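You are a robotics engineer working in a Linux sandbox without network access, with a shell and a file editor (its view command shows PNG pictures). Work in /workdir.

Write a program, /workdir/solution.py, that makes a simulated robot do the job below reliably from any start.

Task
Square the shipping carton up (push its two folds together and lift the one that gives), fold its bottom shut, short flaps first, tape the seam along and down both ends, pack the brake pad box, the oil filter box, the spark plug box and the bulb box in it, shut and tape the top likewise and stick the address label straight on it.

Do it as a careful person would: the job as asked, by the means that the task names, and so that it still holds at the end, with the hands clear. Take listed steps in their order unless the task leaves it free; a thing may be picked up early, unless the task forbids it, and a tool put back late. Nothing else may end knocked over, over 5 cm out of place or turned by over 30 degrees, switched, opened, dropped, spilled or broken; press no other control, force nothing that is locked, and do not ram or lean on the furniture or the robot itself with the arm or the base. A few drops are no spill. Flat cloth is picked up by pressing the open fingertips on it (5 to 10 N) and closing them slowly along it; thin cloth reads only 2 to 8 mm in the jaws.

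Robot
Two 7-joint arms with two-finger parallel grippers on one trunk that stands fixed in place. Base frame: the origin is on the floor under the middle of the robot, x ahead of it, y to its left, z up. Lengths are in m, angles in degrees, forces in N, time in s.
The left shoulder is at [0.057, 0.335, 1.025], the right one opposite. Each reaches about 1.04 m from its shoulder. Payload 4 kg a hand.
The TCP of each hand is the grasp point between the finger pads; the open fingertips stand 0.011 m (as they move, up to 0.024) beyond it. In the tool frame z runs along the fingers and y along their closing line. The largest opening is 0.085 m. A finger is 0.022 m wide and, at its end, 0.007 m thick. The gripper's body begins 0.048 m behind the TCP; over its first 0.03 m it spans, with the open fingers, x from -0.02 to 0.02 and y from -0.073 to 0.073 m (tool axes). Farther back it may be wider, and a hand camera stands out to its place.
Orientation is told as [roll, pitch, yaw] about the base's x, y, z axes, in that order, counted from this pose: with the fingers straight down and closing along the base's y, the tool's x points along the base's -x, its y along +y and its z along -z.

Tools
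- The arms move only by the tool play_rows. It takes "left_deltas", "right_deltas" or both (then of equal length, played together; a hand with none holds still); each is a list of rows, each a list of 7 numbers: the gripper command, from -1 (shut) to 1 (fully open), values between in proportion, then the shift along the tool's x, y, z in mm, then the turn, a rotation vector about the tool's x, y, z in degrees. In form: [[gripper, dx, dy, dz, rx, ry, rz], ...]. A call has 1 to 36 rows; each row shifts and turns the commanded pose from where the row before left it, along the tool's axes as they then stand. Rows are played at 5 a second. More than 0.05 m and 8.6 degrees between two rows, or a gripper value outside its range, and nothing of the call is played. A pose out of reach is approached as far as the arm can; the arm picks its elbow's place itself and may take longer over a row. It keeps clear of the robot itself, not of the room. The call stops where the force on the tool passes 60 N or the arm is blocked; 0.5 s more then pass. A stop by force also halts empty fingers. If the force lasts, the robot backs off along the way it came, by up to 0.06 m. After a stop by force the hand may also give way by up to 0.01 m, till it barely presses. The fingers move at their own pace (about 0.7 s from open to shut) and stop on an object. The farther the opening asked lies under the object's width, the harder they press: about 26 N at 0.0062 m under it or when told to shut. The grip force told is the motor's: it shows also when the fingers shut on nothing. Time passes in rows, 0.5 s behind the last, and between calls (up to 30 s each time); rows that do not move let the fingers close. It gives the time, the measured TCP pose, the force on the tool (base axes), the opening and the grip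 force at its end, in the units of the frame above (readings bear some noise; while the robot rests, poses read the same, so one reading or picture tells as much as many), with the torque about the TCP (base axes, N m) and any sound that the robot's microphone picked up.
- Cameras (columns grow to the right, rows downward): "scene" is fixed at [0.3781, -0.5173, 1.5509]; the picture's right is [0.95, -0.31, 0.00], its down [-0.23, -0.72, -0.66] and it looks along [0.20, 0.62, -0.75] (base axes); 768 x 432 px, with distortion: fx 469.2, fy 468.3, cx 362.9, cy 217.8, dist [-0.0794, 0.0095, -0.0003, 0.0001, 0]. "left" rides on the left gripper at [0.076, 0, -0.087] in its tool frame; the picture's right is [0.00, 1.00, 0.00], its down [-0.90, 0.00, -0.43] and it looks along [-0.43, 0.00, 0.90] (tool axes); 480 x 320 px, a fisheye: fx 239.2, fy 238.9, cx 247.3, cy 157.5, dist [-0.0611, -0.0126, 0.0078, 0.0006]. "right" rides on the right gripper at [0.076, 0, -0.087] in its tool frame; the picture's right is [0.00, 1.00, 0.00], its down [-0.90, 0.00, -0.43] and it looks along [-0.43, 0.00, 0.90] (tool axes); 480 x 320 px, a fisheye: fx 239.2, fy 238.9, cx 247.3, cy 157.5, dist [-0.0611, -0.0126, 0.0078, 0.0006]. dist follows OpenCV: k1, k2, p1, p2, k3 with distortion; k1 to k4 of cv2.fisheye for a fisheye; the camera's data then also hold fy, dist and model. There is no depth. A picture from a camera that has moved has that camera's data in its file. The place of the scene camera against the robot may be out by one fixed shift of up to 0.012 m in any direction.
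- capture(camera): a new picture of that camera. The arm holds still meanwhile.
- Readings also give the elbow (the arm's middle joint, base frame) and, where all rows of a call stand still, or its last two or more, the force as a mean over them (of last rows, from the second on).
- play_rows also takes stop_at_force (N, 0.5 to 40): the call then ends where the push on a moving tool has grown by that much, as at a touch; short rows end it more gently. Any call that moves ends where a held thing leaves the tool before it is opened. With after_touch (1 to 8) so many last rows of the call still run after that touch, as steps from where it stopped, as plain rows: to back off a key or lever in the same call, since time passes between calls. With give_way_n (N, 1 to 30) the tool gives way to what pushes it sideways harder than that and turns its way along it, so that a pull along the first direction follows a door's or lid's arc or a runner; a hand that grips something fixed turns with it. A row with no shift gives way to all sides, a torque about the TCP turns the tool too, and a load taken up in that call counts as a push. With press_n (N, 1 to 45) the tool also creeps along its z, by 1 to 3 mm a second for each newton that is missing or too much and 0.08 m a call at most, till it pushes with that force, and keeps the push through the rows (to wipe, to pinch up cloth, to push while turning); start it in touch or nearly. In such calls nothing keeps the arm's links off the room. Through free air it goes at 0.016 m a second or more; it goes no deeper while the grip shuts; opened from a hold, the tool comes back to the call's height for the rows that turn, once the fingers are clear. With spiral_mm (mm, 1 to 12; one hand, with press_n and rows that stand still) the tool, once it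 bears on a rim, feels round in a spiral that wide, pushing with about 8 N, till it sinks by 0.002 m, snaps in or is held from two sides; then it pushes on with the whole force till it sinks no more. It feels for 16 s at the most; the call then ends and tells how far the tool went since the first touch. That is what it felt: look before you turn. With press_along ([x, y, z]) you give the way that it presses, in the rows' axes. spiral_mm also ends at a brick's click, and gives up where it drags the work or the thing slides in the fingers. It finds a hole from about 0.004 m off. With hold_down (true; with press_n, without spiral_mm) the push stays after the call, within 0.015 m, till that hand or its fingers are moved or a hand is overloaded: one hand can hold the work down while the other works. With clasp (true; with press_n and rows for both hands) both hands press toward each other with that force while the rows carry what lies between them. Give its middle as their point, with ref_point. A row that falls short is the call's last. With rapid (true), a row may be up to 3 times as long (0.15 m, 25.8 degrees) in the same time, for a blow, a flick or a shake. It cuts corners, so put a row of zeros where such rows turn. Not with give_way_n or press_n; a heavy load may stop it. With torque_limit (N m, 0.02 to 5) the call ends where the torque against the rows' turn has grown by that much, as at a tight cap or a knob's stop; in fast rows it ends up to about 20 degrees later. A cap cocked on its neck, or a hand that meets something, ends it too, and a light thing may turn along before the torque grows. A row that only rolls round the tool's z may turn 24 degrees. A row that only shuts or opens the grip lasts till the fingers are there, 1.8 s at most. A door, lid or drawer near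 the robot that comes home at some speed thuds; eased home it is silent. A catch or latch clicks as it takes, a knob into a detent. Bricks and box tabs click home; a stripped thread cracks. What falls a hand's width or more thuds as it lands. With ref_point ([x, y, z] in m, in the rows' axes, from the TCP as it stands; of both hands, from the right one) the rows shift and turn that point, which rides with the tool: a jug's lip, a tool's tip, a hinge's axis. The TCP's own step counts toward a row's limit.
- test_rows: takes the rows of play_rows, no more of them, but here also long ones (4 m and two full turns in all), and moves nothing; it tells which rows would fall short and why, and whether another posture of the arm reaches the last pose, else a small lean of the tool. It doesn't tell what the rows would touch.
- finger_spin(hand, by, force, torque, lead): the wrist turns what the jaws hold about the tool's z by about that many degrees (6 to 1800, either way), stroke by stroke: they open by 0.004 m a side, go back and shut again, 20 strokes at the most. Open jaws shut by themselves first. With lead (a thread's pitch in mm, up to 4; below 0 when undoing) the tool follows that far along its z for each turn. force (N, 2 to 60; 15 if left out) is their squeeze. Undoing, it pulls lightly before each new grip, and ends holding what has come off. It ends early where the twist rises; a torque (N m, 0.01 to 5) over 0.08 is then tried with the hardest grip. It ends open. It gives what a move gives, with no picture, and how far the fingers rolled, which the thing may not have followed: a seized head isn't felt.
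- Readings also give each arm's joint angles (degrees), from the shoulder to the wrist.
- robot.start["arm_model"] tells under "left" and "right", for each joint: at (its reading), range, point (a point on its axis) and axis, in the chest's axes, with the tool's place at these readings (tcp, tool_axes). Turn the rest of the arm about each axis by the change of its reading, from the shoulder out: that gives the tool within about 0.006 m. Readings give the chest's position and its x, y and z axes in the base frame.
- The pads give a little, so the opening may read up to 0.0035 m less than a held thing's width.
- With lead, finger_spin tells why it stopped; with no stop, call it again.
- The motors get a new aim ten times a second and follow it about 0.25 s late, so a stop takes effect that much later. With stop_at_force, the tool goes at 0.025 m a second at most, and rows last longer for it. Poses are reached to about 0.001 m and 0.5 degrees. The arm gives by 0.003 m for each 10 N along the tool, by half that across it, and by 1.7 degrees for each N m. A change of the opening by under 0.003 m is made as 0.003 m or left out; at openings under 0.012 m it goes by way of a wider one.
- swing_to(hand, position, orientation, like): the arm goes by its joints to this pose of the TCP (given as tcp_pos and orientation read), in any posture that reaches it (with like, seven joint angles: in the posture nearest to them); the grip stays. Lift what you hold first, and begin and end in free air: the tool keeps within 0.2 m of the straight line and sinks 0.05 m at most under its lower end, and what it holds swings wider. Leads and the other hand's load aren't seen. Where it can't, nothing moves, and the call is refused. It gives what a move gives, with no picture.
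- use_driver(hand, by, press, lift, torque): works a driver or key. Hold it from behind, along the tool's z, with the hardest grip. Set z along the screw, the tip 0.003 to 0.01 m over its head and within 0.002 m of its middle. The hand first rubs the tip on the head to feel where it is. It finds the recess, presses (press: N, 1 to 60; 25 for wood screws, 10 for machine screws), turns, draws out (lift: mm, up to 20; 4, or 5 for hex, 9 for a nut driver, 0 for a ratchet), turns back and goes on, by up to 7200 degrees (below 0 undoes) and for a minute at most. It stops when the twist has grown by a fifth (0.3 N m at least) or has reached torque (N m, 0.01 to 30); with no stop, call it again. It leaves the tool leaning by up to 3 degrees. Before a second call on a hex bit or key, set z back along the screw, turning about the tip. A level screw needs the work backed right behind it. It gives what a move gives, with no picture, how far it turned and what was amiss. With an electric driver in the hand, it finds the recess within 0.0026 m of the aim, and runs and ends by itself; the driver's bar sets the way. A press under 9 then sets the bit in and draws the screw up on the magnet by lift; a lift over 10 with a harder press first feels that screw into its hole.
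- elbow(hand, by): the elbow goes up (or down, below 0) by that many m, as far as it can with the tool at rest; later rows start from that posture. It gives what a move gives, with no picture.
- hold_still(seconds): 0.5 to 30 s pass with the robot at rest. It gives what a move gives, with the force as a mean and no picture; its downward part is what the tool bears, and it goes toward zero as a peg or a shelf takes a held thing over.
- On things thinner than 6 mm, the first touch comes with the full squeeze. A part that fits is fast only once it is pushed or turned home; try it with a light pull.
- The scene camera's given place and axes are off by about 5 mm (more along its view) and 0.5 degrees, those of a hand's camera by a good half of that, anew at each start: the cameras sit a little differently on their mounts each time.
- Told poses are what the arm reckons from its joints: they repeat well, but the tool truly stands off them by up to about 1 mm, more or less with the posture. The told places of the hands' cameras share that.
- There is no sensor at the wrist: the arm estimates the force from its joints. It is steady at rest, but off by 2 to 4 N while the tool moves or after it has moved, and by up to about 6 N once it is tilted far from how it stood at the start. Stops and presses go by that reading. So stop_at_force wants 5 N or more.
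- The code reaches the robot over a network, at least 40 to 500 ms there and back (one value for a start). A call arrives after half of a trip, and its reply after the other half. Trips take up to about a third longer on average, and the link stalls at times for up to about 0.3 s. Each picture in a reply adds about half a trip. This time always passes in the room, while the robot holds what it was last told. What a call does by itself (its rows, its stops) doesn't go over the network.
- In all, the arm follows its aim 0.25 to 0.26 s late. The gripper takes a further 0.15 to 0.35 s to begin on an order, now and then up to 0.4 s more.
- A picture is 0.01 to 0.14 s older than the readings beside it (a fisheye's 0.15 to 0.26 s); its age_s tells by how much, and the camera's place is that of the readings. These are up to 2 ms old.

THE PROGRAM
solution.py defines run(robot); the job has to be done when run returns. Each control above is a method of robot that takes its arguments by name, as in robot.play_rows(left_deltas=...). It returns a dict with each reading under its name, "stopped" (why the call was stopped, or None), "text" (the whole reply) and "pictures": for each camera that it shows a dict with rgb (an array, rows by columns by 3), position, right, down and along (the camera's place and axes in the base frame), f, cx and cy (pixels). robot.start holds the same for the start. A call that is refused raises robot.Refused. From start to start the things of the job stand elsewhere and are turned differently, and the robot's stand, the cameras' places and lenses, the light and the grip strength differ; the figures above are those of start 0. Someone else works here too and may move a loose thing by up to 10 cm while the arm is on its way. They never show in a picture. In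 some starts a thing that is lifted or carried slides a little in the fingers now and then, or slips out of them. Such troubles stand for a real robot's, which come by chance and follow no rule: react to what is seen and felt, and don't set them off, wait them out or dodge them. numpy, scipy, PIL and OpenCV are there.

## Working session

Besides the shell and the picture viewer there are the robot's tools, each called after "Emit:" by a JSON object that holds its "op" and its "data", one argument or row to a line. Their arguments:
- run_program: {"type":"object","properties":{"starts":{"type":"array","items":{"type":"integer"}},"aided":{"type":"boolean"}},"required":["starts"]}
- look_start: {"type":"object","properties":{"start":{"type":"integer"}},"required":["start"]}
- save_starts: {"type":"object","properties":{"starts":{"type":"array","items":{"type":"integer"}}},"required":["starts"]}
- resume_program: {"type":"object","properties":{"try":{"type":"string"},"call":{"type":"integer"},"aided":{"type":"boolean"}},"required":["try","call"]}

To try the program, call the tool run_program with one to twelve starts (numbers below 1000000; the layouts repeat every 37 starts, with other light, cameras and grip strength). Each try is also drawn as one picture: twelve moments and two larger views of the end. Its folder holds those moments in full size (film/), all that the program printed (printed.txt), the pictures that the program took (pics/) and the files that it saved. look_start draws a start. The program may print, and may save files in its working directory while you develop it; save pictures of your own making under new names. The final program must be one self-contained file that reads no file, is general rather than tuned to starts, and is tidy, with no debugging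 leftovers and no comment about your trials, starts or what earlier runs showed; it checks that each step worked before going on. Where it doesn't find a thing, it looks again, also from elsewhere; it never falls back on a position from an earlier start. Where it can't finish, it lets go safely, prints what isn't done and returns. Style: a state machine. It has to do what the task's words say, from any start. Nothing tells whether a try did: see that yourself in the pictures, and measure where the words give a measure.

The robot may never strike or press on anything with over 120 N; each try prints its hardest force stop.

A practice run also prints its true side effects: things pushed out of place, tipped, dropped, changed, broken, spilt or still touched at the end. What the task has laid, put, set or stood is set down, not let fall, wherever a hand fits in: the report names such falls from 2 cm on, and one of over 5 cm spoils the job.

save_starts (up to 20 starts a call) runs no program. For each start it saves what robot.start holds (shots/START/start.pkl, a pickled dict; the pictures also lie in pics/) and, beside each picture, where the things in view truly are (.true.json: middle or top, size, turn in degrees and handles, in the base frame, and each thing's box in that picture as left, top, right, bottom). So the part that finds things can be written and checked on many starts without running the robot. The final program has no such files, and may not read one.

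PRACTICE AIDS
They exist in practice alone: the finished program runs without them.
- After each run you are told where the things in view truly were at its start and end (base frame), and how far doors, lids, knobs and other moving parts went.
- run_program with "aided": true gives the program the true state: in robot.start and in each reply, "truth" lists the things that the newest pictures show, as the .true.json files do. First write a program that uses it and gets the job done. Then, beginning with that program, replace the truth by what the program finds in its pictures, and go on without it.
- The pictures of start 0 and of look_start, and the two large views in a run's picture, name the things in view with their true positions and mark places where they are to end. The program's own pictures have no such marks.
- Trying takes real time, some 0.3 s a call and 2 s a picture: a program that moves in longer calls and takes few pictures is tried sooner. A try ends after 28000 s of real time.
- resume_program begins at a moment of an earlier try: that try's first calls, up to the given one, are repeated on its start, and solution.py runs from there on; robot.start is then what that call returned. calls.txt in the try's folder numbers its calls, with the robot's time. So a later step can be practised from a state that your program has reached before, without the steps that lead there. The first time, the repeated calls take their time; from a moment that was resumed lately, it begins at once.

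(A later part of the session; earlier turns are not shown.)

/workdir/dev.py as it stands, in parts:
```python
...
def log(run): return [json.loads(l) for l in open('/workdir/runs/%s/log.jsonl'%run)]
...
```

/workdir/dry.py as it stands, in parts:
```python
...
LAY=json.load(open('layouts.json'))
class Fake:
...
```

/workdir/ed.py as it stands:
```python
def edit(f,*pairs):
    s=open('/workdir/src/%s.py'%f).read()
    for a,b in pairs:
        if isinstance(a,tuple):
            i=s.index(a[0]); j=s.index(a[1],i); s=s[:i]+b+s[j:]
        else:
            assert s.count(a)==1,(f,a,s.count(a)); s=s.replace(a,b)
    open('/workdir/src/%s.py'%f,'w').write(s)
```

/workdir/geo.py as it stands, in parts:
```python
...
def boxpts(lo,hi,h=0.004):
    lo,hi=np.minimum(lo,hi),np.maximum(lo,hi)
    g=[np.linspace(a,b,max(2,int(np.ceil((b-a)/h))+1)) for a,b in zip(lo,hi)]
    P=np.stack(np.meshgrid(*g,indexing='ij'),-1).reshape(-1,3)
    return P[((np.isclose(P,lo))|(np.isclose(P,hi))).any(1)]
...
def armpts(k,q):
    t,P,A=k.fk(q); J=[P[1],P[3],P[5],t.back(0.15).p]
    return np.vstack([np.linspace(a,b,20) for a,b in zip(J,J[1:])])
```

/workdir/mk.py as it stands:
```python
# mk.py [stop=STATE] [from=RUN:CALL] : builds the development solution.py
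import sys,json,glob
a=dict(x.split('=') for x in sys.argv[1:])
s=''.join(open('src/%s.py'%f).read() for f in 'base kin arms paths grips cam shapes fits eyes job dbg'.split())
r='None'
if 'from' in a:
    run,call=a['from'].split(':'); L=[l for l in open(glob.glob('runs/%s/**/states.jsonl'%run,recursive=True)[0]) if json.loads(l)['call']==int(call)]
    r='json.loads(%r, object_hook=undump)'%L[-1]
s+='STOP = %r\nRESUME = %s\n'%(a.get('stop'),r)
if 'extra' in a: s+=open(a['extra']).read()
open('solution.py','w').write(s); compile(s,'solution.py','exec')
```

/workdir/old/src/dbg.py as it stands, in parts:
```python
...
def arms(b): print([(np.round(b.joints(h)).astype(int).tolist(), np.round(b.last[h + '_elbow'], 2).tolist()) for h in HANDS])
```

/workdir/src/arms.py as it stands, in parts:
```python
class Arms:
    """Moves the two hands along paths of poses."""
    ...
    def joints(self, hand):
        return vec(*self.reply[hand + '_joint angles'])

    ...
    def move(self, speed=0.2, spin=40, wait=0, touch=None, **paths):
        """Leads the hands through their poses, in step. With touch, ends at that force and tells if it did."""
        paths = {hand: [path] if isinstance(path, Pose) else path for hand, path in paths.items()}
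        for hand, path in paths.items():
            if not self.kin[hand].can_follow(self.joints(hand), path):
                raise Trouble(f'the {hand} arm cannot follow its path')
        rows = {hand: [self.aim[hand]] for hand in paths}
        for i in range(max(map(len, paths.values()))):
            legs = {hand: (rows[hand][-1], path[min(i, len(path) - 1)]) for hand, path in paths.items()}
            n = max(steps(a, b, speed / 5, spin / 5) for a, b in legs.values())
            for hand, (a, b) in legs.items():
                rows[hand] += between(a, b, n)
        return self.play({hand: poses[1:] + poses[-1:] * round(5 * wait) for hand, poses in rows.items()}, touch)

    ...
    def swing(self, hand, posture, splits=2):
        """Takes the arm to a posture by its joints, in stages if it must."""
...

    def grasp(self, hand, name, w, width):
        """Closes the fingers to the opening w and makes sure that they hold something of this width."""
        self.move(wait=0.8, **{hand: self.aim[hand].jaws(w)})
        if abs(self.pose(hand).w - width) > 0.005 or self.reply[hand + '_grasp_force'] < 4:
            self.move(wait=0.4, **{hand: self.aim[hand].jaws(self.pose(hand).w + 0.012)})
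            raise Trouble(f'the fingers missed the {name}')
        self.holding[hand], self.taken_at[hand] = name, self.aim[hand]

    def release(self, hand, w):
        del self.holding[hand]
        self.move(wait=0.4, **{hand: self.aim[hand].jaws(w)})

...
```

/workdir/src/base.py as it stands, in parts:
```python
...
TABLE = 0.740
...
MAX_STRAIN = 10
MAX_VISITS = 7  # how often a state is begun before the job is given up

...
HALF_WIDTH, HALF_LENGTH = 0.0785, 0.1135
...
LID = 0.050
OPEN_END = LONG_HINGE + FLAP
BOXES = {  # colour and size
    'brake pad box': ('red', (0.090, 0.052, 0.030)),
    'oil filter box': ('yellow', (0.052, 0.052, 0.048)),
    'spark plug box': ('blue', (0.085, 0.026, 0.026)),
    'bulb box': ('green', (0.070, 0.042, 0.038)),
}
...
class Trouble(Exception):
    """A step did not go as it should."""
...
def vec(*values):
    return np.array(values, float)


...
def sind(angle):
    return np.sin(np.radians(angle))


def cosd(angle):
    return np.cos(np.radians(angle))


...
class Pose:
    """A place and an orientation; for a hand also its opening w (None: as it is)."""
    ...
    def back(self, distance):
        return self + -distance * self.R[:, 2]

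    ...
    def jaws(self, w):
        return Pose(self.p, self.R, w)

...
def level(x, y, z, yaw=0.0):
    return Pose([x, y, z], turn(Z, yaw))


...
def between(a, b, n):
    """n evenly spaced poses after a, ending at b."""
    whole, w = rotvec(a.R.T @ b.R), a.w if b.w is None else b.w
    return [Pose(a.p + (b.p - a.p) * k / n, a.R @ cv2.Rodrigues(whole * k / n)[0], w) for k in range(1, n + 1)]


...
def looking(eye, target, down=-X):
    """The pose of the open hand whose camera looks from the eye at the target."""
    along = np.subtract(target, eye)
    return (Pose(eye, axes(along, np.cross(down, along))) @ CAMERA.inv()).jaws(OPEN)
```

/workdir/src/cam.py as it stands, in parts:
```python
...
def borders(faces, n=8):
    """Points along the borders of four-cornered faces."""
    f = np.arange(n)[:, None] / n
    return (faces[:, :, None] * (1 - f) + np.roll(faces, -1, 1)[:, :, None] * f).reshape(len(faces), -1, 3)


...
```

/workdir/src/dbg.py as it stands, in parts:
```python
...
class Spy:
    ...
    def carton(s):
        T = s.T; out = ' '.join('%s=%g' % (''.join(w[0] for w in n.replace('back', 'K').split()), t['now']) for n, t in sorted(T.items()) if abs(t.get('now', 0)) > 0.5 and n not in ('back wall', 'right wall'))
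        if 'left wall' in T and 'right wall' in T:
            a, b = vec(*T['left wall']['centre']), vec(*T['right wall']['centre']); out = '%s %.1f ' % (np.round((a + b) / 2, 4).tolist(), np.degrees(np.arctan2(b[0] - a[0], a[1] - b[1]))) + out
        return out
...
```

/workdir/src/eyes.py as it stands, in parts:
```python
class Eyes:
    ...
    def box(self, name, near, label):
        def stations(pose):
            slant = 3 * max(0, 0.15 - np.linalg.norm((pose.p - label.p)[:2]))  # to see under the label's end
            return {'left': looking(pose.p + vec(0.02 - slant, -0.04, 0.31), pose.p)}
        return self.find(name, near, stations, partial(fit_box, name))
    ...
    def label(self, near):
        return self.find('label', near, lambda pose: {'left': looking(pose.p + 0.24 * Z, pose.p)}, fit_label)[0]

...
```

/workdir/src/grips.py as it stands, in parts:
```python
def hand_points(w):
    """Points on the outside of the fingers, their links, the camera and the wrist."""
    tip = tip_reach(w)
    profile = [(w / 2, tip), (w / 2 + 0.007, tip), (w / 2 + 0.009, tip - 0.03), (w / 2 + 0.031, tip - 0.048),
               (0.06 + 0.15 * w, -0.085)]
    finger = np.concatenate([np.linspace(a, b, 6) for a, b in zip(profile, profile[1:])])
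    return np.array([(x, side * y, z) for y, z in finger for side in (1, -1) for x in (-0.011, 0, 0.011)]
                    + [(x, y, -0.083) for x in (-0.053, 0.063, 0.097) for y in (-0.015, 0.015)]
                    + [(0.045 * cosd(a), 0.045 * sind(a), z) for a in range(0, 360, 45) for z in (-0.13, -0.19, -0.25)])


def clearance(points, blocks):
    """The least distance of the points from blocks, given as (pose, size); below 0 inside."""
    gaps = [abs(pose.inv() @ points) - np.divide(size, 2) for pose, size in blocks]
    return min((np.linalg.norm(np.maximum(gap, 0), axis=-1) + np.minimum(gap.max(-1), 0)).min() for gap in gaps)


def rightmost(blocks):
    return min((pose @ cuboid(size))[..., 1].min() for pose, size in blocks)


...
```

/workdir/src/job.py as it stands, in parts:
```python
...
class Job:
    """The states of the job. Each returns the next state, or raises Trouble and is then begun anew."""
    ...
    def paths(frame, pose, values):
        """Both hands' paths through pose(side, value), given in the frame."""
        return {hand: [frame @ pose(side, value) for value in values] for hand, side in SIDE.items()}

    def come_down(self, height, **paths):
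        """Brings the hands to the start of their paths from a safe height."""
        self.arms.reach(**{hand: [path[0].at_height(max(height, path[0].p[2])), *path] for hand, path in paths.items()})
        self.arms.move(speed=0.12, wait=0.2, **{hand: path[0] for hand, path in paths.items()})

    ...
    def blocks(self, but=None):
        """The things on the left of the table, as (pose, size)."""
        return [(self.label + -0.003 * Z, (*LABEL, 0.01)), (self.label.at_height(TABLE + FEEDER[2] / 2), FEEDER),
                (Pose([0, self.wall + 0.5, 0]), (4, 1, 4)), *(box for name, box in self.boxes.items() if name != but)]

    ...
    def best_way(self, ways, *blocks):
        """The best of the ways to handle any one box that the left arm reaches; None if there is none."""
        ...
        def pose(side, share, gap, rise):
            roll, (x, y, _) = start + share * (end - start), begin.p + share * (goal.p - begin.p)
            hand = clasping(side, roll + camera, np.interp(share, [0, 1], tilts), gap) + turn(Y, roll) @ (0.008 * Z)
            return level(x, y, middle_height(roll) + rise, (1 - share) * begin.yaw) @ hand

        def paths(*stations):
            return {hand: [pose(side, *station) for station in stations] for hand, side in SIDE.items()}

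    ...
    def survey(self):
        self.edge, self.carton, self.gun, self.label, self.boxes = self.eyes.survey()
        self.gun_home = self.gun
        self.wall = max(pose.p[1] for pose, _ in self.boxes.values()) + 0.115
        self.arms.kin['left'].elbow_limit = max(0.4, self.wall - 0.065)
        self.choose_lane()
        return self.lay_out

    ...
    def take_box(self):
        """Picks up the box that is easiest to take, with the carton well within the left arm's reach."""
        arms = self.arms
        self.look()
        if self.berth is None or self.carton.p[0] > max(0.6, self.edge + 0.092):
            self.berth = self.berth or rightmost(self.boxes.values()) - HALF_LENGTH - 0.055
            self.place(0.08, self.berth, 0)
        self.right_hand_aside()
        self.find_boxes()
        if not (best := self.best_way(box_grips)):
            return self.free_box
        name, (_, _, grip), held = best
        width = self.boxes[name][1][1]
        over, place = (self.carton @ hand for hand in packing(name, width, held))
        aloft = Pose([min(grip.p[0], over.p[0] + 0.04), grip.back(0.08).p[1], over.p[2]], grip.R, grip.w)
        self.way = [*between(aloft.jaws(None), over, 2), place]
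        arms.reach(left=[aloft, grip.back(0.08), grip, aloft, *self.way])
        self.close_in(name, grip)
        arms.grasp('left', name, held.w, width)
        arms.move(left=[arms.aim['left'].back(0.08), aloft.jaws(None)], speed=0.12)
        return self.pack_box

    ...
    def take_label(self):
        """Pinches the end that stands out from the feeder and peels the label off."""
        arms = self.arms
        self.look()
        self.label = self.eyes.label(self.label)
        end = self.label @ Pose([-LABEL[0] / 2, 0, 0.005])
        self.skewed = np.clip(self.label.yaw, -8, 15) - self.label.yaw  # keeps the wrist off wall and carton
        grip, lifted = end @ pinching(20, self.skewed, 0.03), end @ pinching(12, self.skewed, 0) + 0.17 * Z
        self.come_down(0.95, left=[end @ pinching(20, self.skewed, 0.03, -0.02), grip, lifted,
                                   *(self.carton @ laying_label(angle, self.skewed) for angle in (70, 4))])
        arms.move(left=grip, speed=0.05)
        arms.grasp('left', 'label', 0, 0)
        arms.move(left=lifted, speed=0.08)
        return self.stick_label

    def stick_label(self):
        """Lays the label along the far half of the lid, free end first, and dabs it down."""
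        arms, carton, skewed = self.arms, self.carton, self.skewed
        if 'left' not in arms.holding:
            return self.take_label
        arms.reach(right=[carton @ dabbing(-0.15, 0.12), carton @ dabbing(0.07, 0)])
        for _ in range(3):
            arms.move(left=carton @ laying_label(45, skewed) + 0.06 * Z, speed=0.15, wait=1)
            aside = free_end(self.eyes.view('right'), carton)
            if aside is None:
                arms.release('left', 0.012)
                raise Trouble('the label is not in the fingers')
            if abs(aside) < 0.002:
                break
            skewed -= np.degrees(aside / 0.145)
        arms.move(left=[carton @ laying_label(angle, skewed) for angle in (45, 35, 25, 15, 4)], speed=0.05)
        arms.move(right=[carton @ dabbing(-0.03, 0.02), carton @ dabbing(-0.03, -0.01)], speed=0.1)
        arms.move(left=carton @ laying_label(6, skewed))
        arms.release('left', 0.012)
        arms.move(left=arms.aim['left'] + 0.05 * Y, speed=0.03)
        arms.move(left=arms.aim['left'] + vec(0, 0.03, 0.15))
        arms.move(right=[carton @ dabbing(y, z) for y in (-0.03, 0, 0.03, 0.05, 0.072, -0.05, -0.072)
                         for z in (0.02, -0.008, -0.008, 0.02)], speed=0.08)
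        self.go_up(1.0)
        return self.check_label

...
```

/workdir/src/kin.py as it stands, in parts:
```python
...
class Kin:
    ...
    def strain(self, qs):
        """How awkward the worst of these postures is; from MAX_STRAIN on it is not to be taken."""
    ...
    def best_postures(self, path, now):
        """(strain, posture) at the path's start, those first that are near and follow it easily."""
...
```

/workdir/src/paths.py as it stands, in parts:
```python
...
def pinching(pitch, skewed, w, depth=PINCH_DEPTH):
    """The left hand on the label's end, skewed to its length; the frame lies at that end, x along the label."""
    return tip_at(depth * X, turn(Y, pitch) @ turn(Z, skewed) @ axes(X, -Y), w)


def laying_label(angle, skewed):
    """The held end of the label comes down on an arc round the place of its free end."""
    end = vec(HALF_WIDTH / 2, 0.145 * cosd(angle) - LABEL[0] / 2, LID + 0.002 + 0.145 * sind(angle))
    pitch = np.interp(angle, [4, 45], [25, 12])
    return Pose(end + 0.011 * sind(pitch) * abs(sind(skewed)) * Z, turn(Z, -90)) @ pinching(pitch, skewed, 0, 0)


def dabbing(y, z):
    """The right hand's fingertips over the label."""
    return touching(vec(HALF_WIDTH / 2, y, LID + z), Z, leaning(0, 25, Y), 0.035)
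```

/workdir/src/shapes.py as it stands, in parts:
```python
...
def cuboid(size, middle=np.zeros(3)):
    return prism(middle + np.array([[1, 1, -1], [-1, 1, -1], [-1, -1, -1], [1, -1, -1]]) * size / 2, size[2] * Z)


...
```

```bash
cd /workdir; cat > t17.py <<'E'
import dry as D
from dry import *
def trial(seed):
    rng=np.random.default_rng(seed); n=int(rng.integers(37)); D.N=str(n); r=Fake(n); r.swings=[]; job=r.job=Job(r); job.survey()
    job.upright=True; job.berth=rightmost(job.boxes.values()) - HALF_LENGTH - 0.055; job.carton=level(job.edge+0.08,job.berth,0.79)
    names=list(rng.permutation(list(BOXES)))[:rng.integers(1,5)]; job.boxes={k:job.boxes[k] for k in names}; name=names[0]; pose,size=job.boxes[name]
    brink = Pose([job.edge - 0.5, 0, TABLE]), (1, 4, 0.024); blocks=[brink,(job.carton, 2 * vec(HALF_WIDTH, HALF_LENGTH, OPEN_END))]+job.blocks(but=name)
    for i in range(3000):
        a=rng.uniform(0,360); d=rng.uniform(0.02,0.1); new=level(*(pose.p+d*vec(cosd(a),sind(a),0)),pose.yaw+rng.normal()*20)
        c=clearance(new@boxpts(-vec(*size)/2,vec(*size)/2,0.01),blocks)
        if 0<c<0.012: break
    job.boxes[name]=(new,size); st=job.take_box; seq=[]; out=''; t=time.time()
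    try:
        while st!=job.fold:
            if st==job.free_box:
                b=job.best_way(box_drags,brink)
                if b:
                    nm,(_,_,a,e)=b; bl=[blocks[1]]+job.blocks(but=nm)
                    room=min(clearance(p@hand_points(a.w),bl) for p in [*between(a.back(0.09),a,9),*between(a,e,4)]); P,sz=job.boxes[nm]
                    out+=' [%s %s lean %.0f room %.0f/%.0f]'%(nm[:4],(1000*(e.p-a.p))[:2].round(),np.degrees(np.arccos(-a.R[2,2])),1000*room,1000*clearance((P+(e.p-a.p))@borders(cuboid(sz)),bl+[brink]))
                else: raise Trouble('no drag')
            seq.append(st.__name__); st=st()
            if seq.count('free_box')>4: raise Trouble('loop')
    except Trouble as e:
        import traceback; out+=' FAIL %s %s'%([(f.name,f.lineno) for f in traceback.extract_tb(e.__traceback__)][1:3],e)
    k=job.arms.kin['left']; s=max(k.strain([l[1]['left']]) for l in r.log[20::3]); wall=min(LAY[D.N]['wall']-max(armpts(k,l[1]['left'])[:,1].max()+0.05,(l[2]['left']@hand_points(l[2]['left'].w))[:,1].max()) for l in r.log[20::3])
    print(seed,n,len(names),name[:4],new.p[:2].round(3),round(new.yaw),'s%.0f w%.0f'%(s,1000*wall),out,flush=True)
for seed in range(*map(int,sys.argv[1:])): trial(seed)
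E
(timeout 570 python3 t17.py 0 100 > /tmp/a.txt 2>&1 & timeout 570 python3 t17.py 100 200 > /tmp/b.txt 2>&1; wait); cat /tmp/a.txt /tmp/b.txt | wc -l;  cat /tmp/a.txt /tmp/b.txt | grep -E "lean|FAIL|Error|w-|w[0-9] |s[0-9][0-9]"
```

```text
198
2 30 2 spar [0.677 0.208] -64 s2 w103  [spar [-31. -15.] lean 45 room 10/39]
4 26 4 spar [0.52  0.158] -35 s4 w58  [bulb [-34.   8.] lean 15 room 24/73]
8 26 1 bulb [0.639 0.319] -113 s4 w17  [bulb [-55.  23.] lean 45 room 9/66]
13 33 4 brak [0.6   0.225] 6 s3 w100  [spar [-35.   2.] lean 30 room 5/11]
17 27 3 bulb [0.609 0.43 ] -74 s3 w25  [spar [-34.  -6.] lean 15 room 20/70]
18 33 2 brak [0.464 0.217] 1 s1 w77  [brak [-1. 60.] lean 30 room 0/1]
19 21 2 spar [0.686 0.269] 99 s2 w101  [spar [-59.  -9.] lean 60 room 11/66]
23 1 2 spar [0.667 0.236] -84 s0 w108  FAIL [('take_box', 360), ('find_boxes', 35)] the work is out of the left arm's reach
24 14 3 bulb [0.641 0.278] -82 s1 w63  [bulb [-35.  -5.] lean 15 room 11/56]
28 24 4 oil  [0.58  0.286] -96 s4 w97  [spar [-32. -13.] lean 30 room 10/42]
31 20 3 bulb [0.578 0.432] -65 s2 w9 
32 32 2 spar [0.768 0.157] -64 s4 w76  [spar [-31. -15.] lean 15 room -3/41] [spar [-15.  31.] lean 45 room 7/41]
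39 36 4 spar [0.541 0.133] 180 s1 w65  [bulb [-34.  -6.] lean 15 room 19/62] [spar [ 0. 35.] lean 30 room 16/64]
44 24 3 oil  [0.5   0.428] -105 s4 w4  [spar [-32. -13.] lean 30 room 10/42] [oil  [ -9. -34.] lean 45 room 12/30]
49 1 1 spar [0.56  0.138] -39 s5 w76  [spar [22. 27.] lean 45 room 8/37]
51 14 2 oil  [0.536 0.442] -107 s3 w-14  [oil  [-10. -33.] lean 60 room 6/34]
52 35 2 spar [0.663 0.213] 76 s5 w58  [spar [-34.   8.] lean 45 room 2/38] [spar [-34.   8.] lean 15 room 13/67]
53 27 4 spar [0.652 0.221] -70 s4 w-5  [spar [-33. -12.] lean 45 room 13/41]
58 18 1 spar [0.684 0.233] -50 s4 w113  [spar [-27. -22.] lean 30 room 8/38]
67 28 2 bulb [0.584 0.444] -56 s3 w-3 
71 35 3 spar [0.625 0.252] 73 s4 w71  [spar [-33.  11.] lean 15 room 25/78]
73 30 1 spar [0.655 0.245] -51 s4 w117  [spar [-27. -22.] lean 45 room 3/39]
75 24 4 oil  [0.548 0.35 ] -79 s5 w72  [spar [-32. -13.] lean 30 room 10/42]
77 2 1 bulb [0.629 0.416] -94 s3 w-68 
78 27 3 brak [0.47  0.204] -115 s2 w71  [spar [-34.  -6.] lean 15 room 20/70]
82 26 4 brak [0.547 0.281] 42 s4 w58  [bulb [-34.   8.] lean 15 room 24/73]
84 24 3 brak [0.475 0.196] -69 s5 w60  [spar [-32. -13.] lean 30 room 10/42]
85 26 3 spar [0.618 0.256] -85 s4 w58  [spar [-35.  -3.] lean 15 room 20/14] [bulb [-34.   8.] lean 15 room 24/73]
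86 35 1 spar [0.648 0.194] 108 s4 w109  [spar [-57. -18.] lean 30 room 2/40]
88 18 3 spar [0.58  0.128] -50 s4 w107  [spar [27. 23.] lean 30 room 1/37]
93 35 2 spar [0.643 0.278] 88 s4 w82  [bulb [-35.   5.] lean 15 room 14/45]
95 16 1 oil  [0.523 0.434] -107 s3 w1  [oil  [-11. -33.] lean 60 room 9/37]
96 30 1 oil  [0.531 0.411] -64 s2 w48  [oil  [ 15. -31.] lean 45 room 11/40]
103 20 1 brak [0.483 0.187] -15 s0 w71  [brak [ 9. 34.] lean 30 room 20/14]
104 26 2 spar [0.601 0.258] -59 s4 w58  [bulb [-34.   8.] lean 15 room 24/73]
106 20 1 bulb [0.567 0.436] -123 s3 w-90 
109 20 4 bulb [0.62  0.433] -75 s2 w8 
123 0 2 bulb [0.65  0.441] -81 s4 w4 
128 26 4 brak [0.484 0.256] 20 s4 w58  [bulb [-34.   8.] lean 15 room 24/73]
130 26 4 spar [0.585 0.206] -75 s4 w58  [bulb [-34.   8.] lean 15 room 24/73]
134 28 2 spar [0.681 0.287] -154 s2 w-36  [spar [-15.  32.] lean 30 room -3/36]
142 0 2 spar [0.672 0.197] -51 s4 w83  [spar [-27. -22.] lean 15 room 7/42]
143 34 3 bulb [0.564 0.45 ] -123 s3 w-97 
149 11 3 oil  [0.576 0.397] -96 s3 w-36 
151 26 3 spar [0.684 0.175] -60 s4 w58  [bulb [-34.   8.] lean 15 room 24/73]
153 25 1 bulb [0.689 0.331] -96 s4 w66  [bulb [-35.   4.] lean 60 room 12/37]
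154 11 4 oil  [0.586 0.403] -111 s3 w-40 
156 36 3 oil  [0.55  0.258] -92 s1 w65  [bulb [-34.  -6.] lean 15 room 19/62]
161 36 1 bulb [0.612 0.407] -96 s4 w-52 
162 19 1 oil  [0.51  0.419] -114 s1 w26  [oil  [-14. -32.] lean 45 room 11/36]
163 16 1 bulb [0.658 0.223] -56 s2 w53  [bulb [-29. -20.] lean 45 room -1/30]
165 21 3 brak [0.533 0.164] 167 s2 w4  [brak [ 8. 34.] lean 60 room 12/37]
175 27 3 oil  [0.543 0.378] -137 s4 w37  [spar [-34.  -6.] lean 15 room 20/70]
183 35 2 oil  [0.466 0.295] -104 s2 w92  [spar [-35.   5.] lean 15 room 26/60]
198 14 3 bulb [0.684 0.314] -95 s5 w63  [bulb [-60.   6.] lean 60 room 8/51]
199 15 1 bulb [0.702 0.42 ] -108 s3 w-97 
```

```bash
cd /workdir; python3 - <<'E'
s=open('t17.py').read()
s=s.replace("for seed in range(*map(int,sys.argv[1:])): trial(seed)","""    if V:
        W={}
        for tag,q,P,sw,c in r.log[20:]:
            A=armpts(k,q['left']); w=(LAY[D.N]['wall']-A[:,1].max()-0.05,LAY[D.N]['wall']-(P['left']@hand_points(P['left'].w))[:,1].max()); tag+=' SW'*bool(sw)
            if min(w)<W.get(tag,(0.01,))[0]: W[tag]=(min(w),np.round(w,3),int(A[:,1].argmax()),q['left'].round(),P['left'].p.round(3))
        print('  wall',LAY[D.N]['wall'],job.wall)
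        for t,w in W.items(): print('   ',t,*w[1:])
V=sys.argv[1]=='v'
for seed in (map(int,sys.argv[2:]) if V else range(*map(int,sys.argv[1:]))): trial(seed)""")
open('t17.py','w').write(s)
E
timeout 570 python3 t17.py v 77 106 143 149 161 199 134 23 51
```

```text
77 2 1 bulb [0.629 0.416] -94 s3 w-68 
  wall 0.48400000000000004 0.457
    Ttake_box:368 SW [-0.009 -0.068] 59 [19. 30. 38. 95. 31.  5. -2.] [0.752 0.505 1.085]
106 20 1 bulb [0.567 0.436] -123 s3 w-90 
  wall 0.48400000000000004 0.483
    Ttake_box:360/find_boxes:35/look [0.042 0.005] 59 [ 18.  18.  32. 110. -12.  33.  21.] [0.549 0.41  0.961]
    Ttake_box:368 SW [-0.036 -0.098] 59 [ 23.  25.  45. 103.  27.   3.  13.] [0.69  0.538 1.084]
143 34 3 bulb [0.564 0.45 ] -123 s3 w-97 
  wall 0.49800000000000005 0.492
    Ttake_box:360/find_boxes:35/look [0.042 0.005] 59 [ 14.  17.  30. 110. -12.  32.  23.] [0.546 0.424 0.961]
    Ttake_box:368 SW [-0.04  -0.103] 59 [ 19.  24.  43. 103.  27.   3.  15.] [0.684 0.558 1.081]
149 11 3 oil  [0.576 0.397] -96 s3 w-36 
  wall 0.49800000000000005 0.46499999999999997
    Ttake_box:368 SW [ 0.028 -0.036] 59 [ 33.  26.  51. 101.  21.   7.   5.] [0.707 0.486 1.105]
161 36 1 bulb [0.612 0.407] -96 s4 w-52 
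  wall 0.48400000000000004 0.455
    Ttake_box:368 SW [ 0.012 -0.052] 59 [27. 28. 45. 98. 23. 10.  3.] [0.718 0.488 1.081]
199 15 1 bulb [0.702 0.42 ] -108 s3 w-97 
  wall 0.49200000000000005 0.46699999999999997
    Ttake_box:368 SW [-0.021 -0.097] 59 [22. 39. 49. 81. 14. 12. 11.] [0.799 0.546 1.117]
134 28 2 spar [0.681 0.287] -154 s2 w-36  [spar [-15.  32.] lean 30 room -3/36]
  wall 0.48400000000000004 0.494
    Tfree_box:33/free_box:381 SW [-0.032  0.007] 39 [  2.  40.  30.  73. -51.  76. 102.] [0.663 0.326 0.98 ]
    Tfree_box:33/free_box:381 [-0.032  0.007] 39 [  2.  40.  30.  73. -51.  76. 102.] [0.663 0.326 0.98 ]
    Tfree_box:33/free_box:382/close_in:53 [-0.032  0.007] 39 [  2.  41.  29.  76. -52.  73. 104.] [0.663 0.326 0.957]
    Tfree_box:33/free_box:382/close_in:55 [-0.007  0.031] 39 [  2.  52.  24.  82. -60.  59. 115.] [0.675 0.301 0.816]
    Tfree_box:33/free_box:383 [-0.036  0.002] 39 [ -1.  52.  24.  84. -60.  59. 119.] [0.66  0.331 0.807]
    Tfree_box:33/free_box:384 [-0.036  0.002] 39 [  1.  39.  30.  74. -50.  76. 102.] [0.66  0.331 0.98 ]
    Ttake_box:355/look:63/look [-0.02   0.018] 39 [  4.  35.  31.  81. -51.  73.  96.] [0.638 0.312 0.988]
23 1 2 spar [0.667 0.236] -84 s0 w108  FAIL [('take_box', 360), ('find_boxes', 35)] the work is out of the left arm's reach
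  wall 0.49600000000000005 0.474
51 14 2 oil  [0.536 0.442] -107 s3 w-14  [oil  [-10. -33.] lean 60 room 6/34]
  wall 0.49800000000000005 0.475
    Ttake_box:368 SW [ 0.034 -0.014] 59 [  9.  16.  20. 110.  40.   8.  -9.] [0.654 0.455 1.051]
```

```bash
cd /workdir; python3 - <<'E'
from ed import *
edit('eyes',("slant = 3 * max(0, 0.15 - np.linalg.norm((pose.p - label.p)[:2]))  # to see under the label's end","slant = np.interp(np.linalg.norm((pose.p - label.p)[:2]), [0.09, 0.15], [0.16, 0])  # to see under the label"))
edit('grips',("for z in (-0.13, -0.19, -0.25)]","for z in (-0.14, -0.22, -0.31)]"))
edit('arms',(("        for hand, path in paths.items():\n            self.ease(hand, path, 2.5)","    def grasp"),'''        starts = {hand: path[0] for hand, path in paths.items()}
        for hand, path in paths.items():
            self.ease(hand, path, 2.5)
        self.move(wait=wait, **starts)
        for hand, path in paths.items():
            if self.ease(hand, path, 5):
                self.move(wait=wait, **starts)

    def ease(self, hand, path, bearable):
        """Swings the arm to another posture if it follows the path with less strain from there; tells if it did.

        A swing bulges out, so it takes place well away from the wall.
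        """
        kin, direct = self.kin[hand], self.strain(hand, path)
        if direct > bearable:
            here, there = (pose + min(0, kin.elbow_limit - 0.1 - pose.p[1]) * Y for pose in (self.aim[hand], path[0]))
            better = [q for strain, q in kin.best_postures([there, *path], self.joints(hand)) if strain + 1.5 < direct]
            if better and here.p[1] < self.aim[hand].p[1]:
                self.move(**{hand: here})
            if any(self.swing(hand, posture) for posture in better):
                return True
        if direct > MAX_STRAIN:
            raise Trouble(f"the work is out of the {hand} arm's reach")
        return False

'''))
E
timeout 570 python3 t17.py v 77 106 143 149 161 199 134 23 51
```

```text
77 2 1 bulb [0.629 0.416] -94 s4 w25 
  wall 0.48400000000000004 0.457
106 20 1 bulb [0.567 0.436] -123 s3 w5 
  wall 0.48400000000000004 0.483
    Ttake_box:360/find_boxes:35/look [0.042 0.005] 59 [ 18.  18.  32. 110. -12.  33.  21.] [0.549 0.41  0.961]
143 34 3 bulb [0.564 0.45 ] -123 s3 w5 
  wall 0.49800000000000005 0.492
    Ttake_box:360/find_boxes:35/look [0.042 0.005] 59 [ 14.  17.  30. 110. -12.  32.  23.] [0.546 0.424 0.961]
149 11 3 oil  [0.576 0.397] -96 s3 w57 
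  wall 0.49800000000000005 0.46499999999999997
161 36 1 bulb [0.612 0.407] -96 s4 w34 
  wall 0.48400000000000004 0.455
199 15 1 bulb [0.702 0.42 ] -108 s3 w28 
  wall 0.49200000000000005 0.46699999999999997
134 28 2 spar [0.681 0.287] -154 s2 w86  [spar [-32. -15.] lean 60 room -4/5]
  wall 0.48400000000000004 0.494
23 1 2 spar [0.667 0.236] -84 s5 w89  [spar [-35.  -4.] lean 60 room 8/40] [spar [-35.  -4.] lean 15 room 13/68]
  wall 0.49600000000000005 0.474
51 14 2 oil  [0.536 0.442] -107 s3 w13  [oil  [-10. -33.] lean 60 room 6/34]
  wall 0.49800000000000005 0.475
```

```bash
cd /workdir; (timeout 570 python3 t17.py 200 300 > /tmp/a.txt 2>&1 & timeout 570 python3 t17.py 300 400 > /tmp/b.txt 2>&1; wait); cat /tmp/a.txt /tmp/b.txt | wc -l;  cat /tmp/a.txt /tmp/b.txt | grep -E "room -|/-|FAIL|Error|w-|w[0-9] |s[0-9][0-9]"
```

```text
200
269 34 1 bulb [0.601 0.449] -93 s3 w7 
282 28 3 oil  [0.538 0.407] -75 s2 w3 
289 24 2 spar [0.628 0.185] -49 s4 w104  [spar [-27. -23.] lean 15 room -3/33]
294 4 3 spar [0.729 0.243] 35 s2 w44  [spar [-20.  29.] lean 30 room -0/40]
320 11 2 brak [0.53  0.191] -169 s1 w80  [brak [-7. 34.] lean 15 room -0/-6]
371 34 2 bulb [0.574 0.45 ] -51 s2 w5 
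381 28 2 bulb [0.547 0.45 ] -70 s2 w-9 
```

```bash
cd /workdir; python3 - <<'E'
from ed import *
edit('eyes',("            return {'left': looking(pose.p + vec(0.02 - slant, -0.04, 0.31), pose.p)}","            aside = max(0.04, pose.p[1] + 0.03 - self.arms.kin['left'].elbow_limit)\n            return {'left': looking(pose.p + vec(0.02 - slant, -aside, 0.31), pose.p)}"))
E
(timeout 575 python3 dry.py $(seq 0 18) > /tmp/a.txt &  timeout 575 python3 dry.py $(seq 19 36) > /tmp/b.txt; wait); cat /tmp/a.txt /tmp/b.txt | grep -v "Bstand" | sed 's/  */ /g' | awk '/^==/{printf "%s%s", (p?"\n":""), $0; p=0; next}{printf "\n%s", $0; p=1}'
```

```text
== 0 t=721 swings 16== 1 t=688 swings 11== 2 t=721 swings 13== 3 t=721 swings 15== 4 t=704 swings 10== 5 t=699 swings 12== 6 t=718 swings 13== 7 t=715 swings 13== 8 t=700 swings 7== 9 t=719 swings 17== 10 t=724 swings 17== 11 t=699 swings 8== 12 t=729 swings 18== 13 t=705 swings 8== 14 t=706 swings 12== 15 t=683 swings 6== 16 t=703 swings 10== 17 t=713 swings 17== 18 t=708 swings 17== 19 t=715 swings 11== 20 t=714 swings 13
 Tstick_label:442 str 7.5 0.2 aa 0.241 hh 999 wall 0.073 sw 9.000
 Tstick_label:443 str 7.5 0.2 aa 0.190 hh 20 wall 0.073 sw 9.000
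 Tstick_label:445 str 7.5 0.2 aa 0.304 hh 999 wall 0.073 sw 9.000
 Tcheck_label:449/right_hand_aside:59 str 7.5 0.2 aa 0.322 hh 999 wall 0.073 sw 0.148
 Tcheck_label:451/look str 7.5 0.1 aa 0.289 hh 999 wall 0.073 sw 0.096
== 21 t=716 swings 12== 22 t=719 swings 15== 23 t=706 swings 11== 24 t=742 swings 17
 Ttake_label:415 str 6.9 0.1 aa 0.497 hh 999 wall 0.111 sw 0.026
 Tstick_label:429 str 7.3 0.1 aa 0.266 hh 999 wall 0.058 sw 9.000
 Tstick_label:442 str 6.2 0.1 aa 0.241 hh 999 wall 0.064 sw 9.000
 Tstick_label:443 str 6.2 0.1 aa 0.190 hh 19 wall 0.064 sw 9.000
 Tstick_label:445 str 6.2 0.1 aa 0.304 hh 999 wall 0.064 sw 9.000
 Tcheck_label:449/right_hand_aside:59 str 6.2 0.1 aa 0.322 hh 999 wall 0.064 sw 0.148
 Tcheck_label:451/look str 6.2 0.0 aa 0.289 hh 999 wall 0.064 sw 0.102
== 25 t=721 swings 16== 26 t=724 swings 14== 27 t=737 swings 16== 28 t=712 swings 13== 29 t=713 swings 11== 30 t=701 swings 9== 31 t=717 swings 17== 32 t=711 swings 10== 33 t=725 swings 18== 34 t=704 swings 13
 Tstick_label:442 str 13.2 0.3 aa 0.241 hh 999 wall 0.045 sw 9.000
 Tstick_label:443 str 13.2 0.3 aa 0.190 hh 20 wall 0.045 sw 9.000
 Tstick_label:445 str 13.2 0.3 aa 0.304 hh 999 wall 0.045 sw 9.000
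 Tcheck_label:449/right_hand_aside:59 str 13.2 0.3 aa 0.322 hh 999 wall 0.045 sw 0.148
 Tcheck_label:451/look str 13.2 0.2 aa 0.289 hh 999 wall 0.045 sw 0.102
== 35 t=726 swings 14== 36 t=720 swings 12
```

```bash
cd /workdir; python3 - <<'E'
from ed import *
edit('job',("""        self.come_down(0.95, left=[end @ pinching(20, self.skewed, 0.03, -0.02), grip, lifted,
                                   *(self.carton @ laying_label(angle, self.skewed) for angle in (70, 4))])
""","""        over, laid = (self.carton @ laying_label(angle, self.skewed) for angle in (70, 4))
        self.come_down(0.95, left=[end @ pinching(20, self.skewed, 0.03, -0.02), grip, lifted, over, laid, laid + 0.06 * Y])
"""),
('"""Lays the label along the far half of the lid, free end first, and dabs it down."""','"""Lays the label along the far half of the lid, free end first, and pins it there to let go of it."""'),
("""        arms.release('left', 0.012)
        arms.move(left=arms.aim['left'] + 0.05 * Y, speed=0.03)
        arms.move(left=arms.aim['left'] + vec(0, 0.03, 0.15))
        arms.move(right=[carton @ dabbing(y, z) for y in (-0.03, 0, 0.03, 0.05, 0.072, -0.05, -0.072)
""","""        arms.release('left', 0.012)
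        return self.press_label

    def press_label(self):
        """Draws the left hand from under the label's end and dabs the label down all along."""
        arms = self.arms
        if arms.aim['left'].p[2] < self.carton.p[2] + LID + 0.1:
            arms.move(left=arms.aim['left'] + 0.05 * Y, speed=0.03)
            arms.move(left=arms.aim['left'] + vec(0, 0.03, 0.15))
        arms.move(right=[self.carton @ dabbing(y, z) for y in (-0.03, 0, 0.03, 0.05, 0.072, -0.05, -0.072)
"""))
E
(timeout 575 python3 dry.py 34 20 24 2 9 16 23 27 > /tmp/a.txt &  timeout 575 python3 dry.py 1 13 17 21 28 32 33 35 > /tmp/b.txt; wait); cat /tmp/a.txt /tmp/b.txt | grep -v "Bstand"
```

```text
== 34 t=704  swings 13
   Tstick_label:442             str 13.2 0.3 aa 0.241 hh 999 wall 0.045 sw 9.000
   Tstick_label:443             str 13.2 0.3 aa 0.190 hh  20 wall 0.045 sw 9.000
   Tstick_label:445             str 13.2 0.3 aa 0.304 hh 999 wall 0.045 sw 9.000
   Tcheck_label:449/right_hand_aside:59 str 13.2 0.3 aa 0.322 hh 999 wall 0.045 sw 0.148
   Tcheck_label:451/look        str 13.2 0.2 aa 0.289 hh 999 wall 0.045 sw 0.102
== 20 t=714  swings 13
   Tstick_label:442             str 7.5 0.2 aa 0.241 hh 999 wall 0.073 sw 9.000
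   Tstick_label:443             str 7.5 0.2 aa 0.190 hh  20 wall 0.073 sw 9.000
   Tstick_label:445             str 7.5 0.2 aa 0.304 hh 999 wall 0.073 sw 9.000
   Tcheck_label:449/right_hand_aside:59 str 7.5 0.2 aa 0.322 hh 999 wall 0.073 sw 0.148
   Tcheck_label:451/look        str 7.5 0.1 aa 0.289 hh 999 wall 0.073 sw 0.096
== 24 t=742  swings 17
   Ttake_label:415              str 6.9 0.1 aa 0.497 hh 999 wall 0.111 sw 0.026
   Tstick_label:429             str 7.3 0.1 aa 0.266 hh 999 wall 0.058 sw 9.000
   Tstick_label:442             str 6.2 0.1 aa 0.241 hh 999 wall 0.064 sw 9.000
   Tstick_label:443             str 6.2 0.1 aa 0.190 hh  19 wall 0.064 sw 9.000
   Tstick_label:445             str 6.2 0.1 aa 0.304 hh 999 wall 0.064 sw 9.000
   Tcheck_label:449/right_hand_aside:59 str 6.2 0.1 aa 0.322 hh 999 wall 0.064 sw 0.148
   Tcheck_label:451/look        str 6.2 0.0 aa 0.289 hh 999 wall 0.064 sw 0.102
== 2 t=721  swings 13
== 9 t=719  swings 17
== 16 t=703  swings 10
== 23 t=706  swings 11
== 27 t=737  swings 16
== 1 t=688  swings 11
== 13 t=705  swings 8
== 17 t=713  swings 17
== 21 t=716  swings 12
== 28 t=712  swings 13
== 32 t=711  swings 10
== 33 t=725  swings 18
== 35 t=726  swings 14  File "<stdin>", line 16
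    """Draws the left hand from under the label's end and dabs the label down all along."""
                                               ^
SyntaxError: unterminated string literal (detected at line 16)
```

```bash
cd /workdir; python3 - <<'E'
from ed import *
edit('job',('''        self.come_down(0.95, left=[end @ pinching(20, self.skewed, 0.03, -0.02), grip, lifted,
                                   *(self.carton @ laying_label(angle, self.skewed) for angle in (70, 4))])
''','''        over, laid = (self.carton @ laying_label(angle, self.skewed) for angle in (70, 4))
        self.come_down(0.95, left=[end @ pinching(20, self.skewed, 0.03, -0.02), grip, lifted, over, laid, laid + 0.06 * Y])
'''),
('"""Lays the label along the far half of the lid, free end first, and dabs it down."""','"""Lays the label along the far half of the lid, free end first, and pins it there to let go of it."""'),
('''        arms.release('left', 0.012)
        arms.move(left=arms.aim['left'] + 0.05 * Y, speed=0.03)
        arms.move(left=arms.aim['left'] + vec(0, 0.03, 0.15))
        arms.move(right=[carton @ dabbing(y, z) for y in (-0.03, 0, 0.03, 0.05, 0.072, -0.05, -0.072)
''','''        arms.release('left', 0.012)
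        return self.press_label

    def press_label(self):
        """Draws the left hand from under the label's end and dabs the label down all along."""
        arms = self.arms
        if arms.aim['left'].p[2] < self.carton.p[2] + LID + 0.1:
            arms.move(left=arms.aim['left'] + 0.05 * Y, speed=0.03)
            arms.move(left=arms.aim['left'] + vec(0, 0.03, 0.15))
        arms.move(right=[self.carton @ dabbing(y, z) for y in (-0.03, 0, 0.03, 0.05, 0.072, -0.05, -0.072)
'''))
E
(timeout 575 python3 dry.py 34v 20 24 2 9 16 23 27 > /tmp/a.txt &  timeout 575 python3 dry.py 1 13 17 21 28 32 33 35 > /tmp/b.txt; wait); cat /tmp/a.txt /tmp/b.txt | grep  "label\|=="
```

```text
== 34 t=704  swings 13
   Ttake_label:410/look:63/look str 0.2 0.3 aa 0.337 hh 999 wall 0.113 sw 0.171 [38, 5, 23, 112, -37, 36, 4] [-30, 5, -33, 113, -36, 41, 15]
   Ttake_label:411/look         str 0.2 0.3 aa 0.356 hh 999 wall 0.113 sw 0.114 [22, 41, 32, 77, -29, 44, 16] [-30, 5, -33, 113, -36, 41, 15]
   Ttake_label:416              str 0.2 0.3 aa 0.436 hh 999 wall 0.113 sw 0.045 [22, 59, 8, 130, -21, -75, 80] [-30, 5, -33, 113, -36, 41, 15]
   Ttake_label:417              str 0.0 0.3 aa 0.438 hh 999 wall 0.113 sw 9.000 [21, 58, 9, 125, -19, -70, 82] [-30, 5, -33, 113, -36, 41, 15]
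   Ttake_label:418              str 0.0 0.3 aa 0.442 hh 999 wall 0.113 sw 9.000 [21, 58, 9, 125, -19, -70, 82] [-30, 5, -33, 113, -36, 41, 15]
   Ttake_label:419              str 0.0 0.3 aa 0.445 hh 999 wall 0.113 sw 9.000 [24, 37, 12, 129, -21, -62, 89] [-30, 5, -33, 113, -36, 41, 15]
   Tstick_label:427             str 0.0 0.3 aa 0.468 hh 999 wall 0.113 sw 0.125 [24, 37, 12, 129, -21, -62, 89] [-21, 39, -40, 76, -1, 67, 80]
   Tstick_label:429             str 0.3 0.3 aa 0.266 hh 999 wall 0.099 sw 9.000 [3, 48, 1, 89, 96, -80, 47] [-21, 39, -40, 76, -1, 67, 80]
   Tstick_label:437             str 0.4 0.3 aa 0.266 hh 999 wall 0.113 sw 9.000 [5, 57, 7, 90, 100, -73, 55] [-21, 39, -40, 76, -1, 67, 80]
   Tstick_label:438             str 0.4 0.3 aa 0.183 hh  77 wall 0.113 sw 9.000 [5, 57, 7, 90, 100, -73, 55] [-6, 49, -35, 83, 3, 46, 71]
   Tstick_label:439             str 0.4 0.3 aa 0.183 hh  80 wall 0.113 sw 9.000 [4, 57, 6, 90, 100, -74, 55] [-6, 49, -35, 83, 3, 46, 71]
   Tstick_label:440             str 0.4 0.3 aa 0.183 hh  80 wall 0.113 sw 9.000 [4, 57, 6, 90, 100, -74, 55] [-6, 49, -35, 83, 3, 46, 71]
   Tpress_label:447             str 0.4 0.3 aa 0.188 hh  85 wall 0.075 sw 9.000 [0, 57, 8, 90, 103, -78, 56] [-6, 49, -35, 83, 3, 46, 71]
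   Tpress_label:448             str 0.5 0.3 aa 0.241 hh 999 wall 0.045 sw 9.000 [-2, 42, 11, 86, 109, -86, 40] [-6, 49, -35, 83, 3, 46, 71]
   Tpress_label:449             str 0.5 0.3 aa 0.190 hh  20 wall 0.045 sw 9.000 [-2, 42, 11, 86, 109, -86, 40] [-12, 46, -37, 83, 2, 50, 74]
   Tpress_label:451             str 0.5 0.3 aa 0.304 hh 999 wall 0.045 sw 9.000 [-2, 42, 11, 86, 109, -86, 40] [-12, 39, -39, 73, 0, 66, 71]
   Tcheck_label:455/right_hand_aside:59 str 0.5 0.3 aa 0.322 hh 999 wall 0.045 sw 0.148 [-2, 42, 11, 86, 109, -86, 40] [-47, 8, -29, 110, -38, 53, 33]
   Tcheck_label:457/look        str 2.4 0.2 aa 0.289 hh 999 wall 0.051 sw 0.113 [79, 44, 62, 82, -31, 53, -19] [-47, 8, -29, 110, -38, 53, 33]
== 20 t=714  swings 14
== 24 t=742  swings 17
   Ttake_label:416              str 6.9 0.1 aa 0.497 hh 999 wall 0.111 sw 0.026
   Tstick_label:429             str 7.3 0.1 aa 0.266 hh 999 wall 0.058 sw 9.000
   Tpress_label:448             str 6.2 0.1 aa 0.241 hh 999 wall 0.064 sw 9.000
   Tpress_label:449             str 6.2 0.1 aa 0.190 hh  19 wall 0.064 sw 9.000
   Tpress_label:451             str 6.2 0.1 aa 0.304 hh 999 wall 0.064 sw 9.000
   Tcheck_label:455/right_hand_aside:59 str 6.2 0.1 aa 0.322 hh 999 wall 0.064 sw 0.148
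   Tcheck_label:457/look        str 6.2 0.0 aa 0.289 hh 999 wall 0.064 sw 0.102
== 2 t=721  swings 13
== 9 t=719  swings 17
== 16 t=703  swings 10
== 23 t=706  swings 11
== 27 t=738  swings 16
== 1 t=688  swings 11
== 13 t=705  swings 8
== 17 t=713  swings 17
== 21 t=716  swings 12
== 28 t=712  swings 13
== 32 t=711  swings 10
== 33 t=725  swings 18
== 35 t=726  swings 14
```

```bash
cd /workdir; sed -i 's/^MAX_VISITS = 7 /MAX_VISITS = 10 /' src/base.py; cat > x_drop.py <<'E'
MAX_VISITS=30
_mv=Arms.move; DROPS=[]
def move(self,*a,**k):
    p=k.get('right')
    if self.holding.get('right')=='tape gun' and isinstance(p,list) and len(p)==9 and 'take_gun' in SPY.tag() and len(DROPS)<3:
        rng=np.random.default_rng(int(1e4*abs(self.joints('right')).sum())); i=int(rng.integers(3,10)); DROPS.append(i)
        _mv(self,speed=0.1,right=p[:i]+[p[i-1].jaws(0.03)],wait=0.8); self.robot.capture(camera='scene'); self.holding.pop('right')
        raise Trouble('test drop at %d'%i)
    return _mv(self,*a,**k)
Arms.move=move
E
python3 mk.py stop=tape extra=x_drop.py
```

```text
(no output)
```

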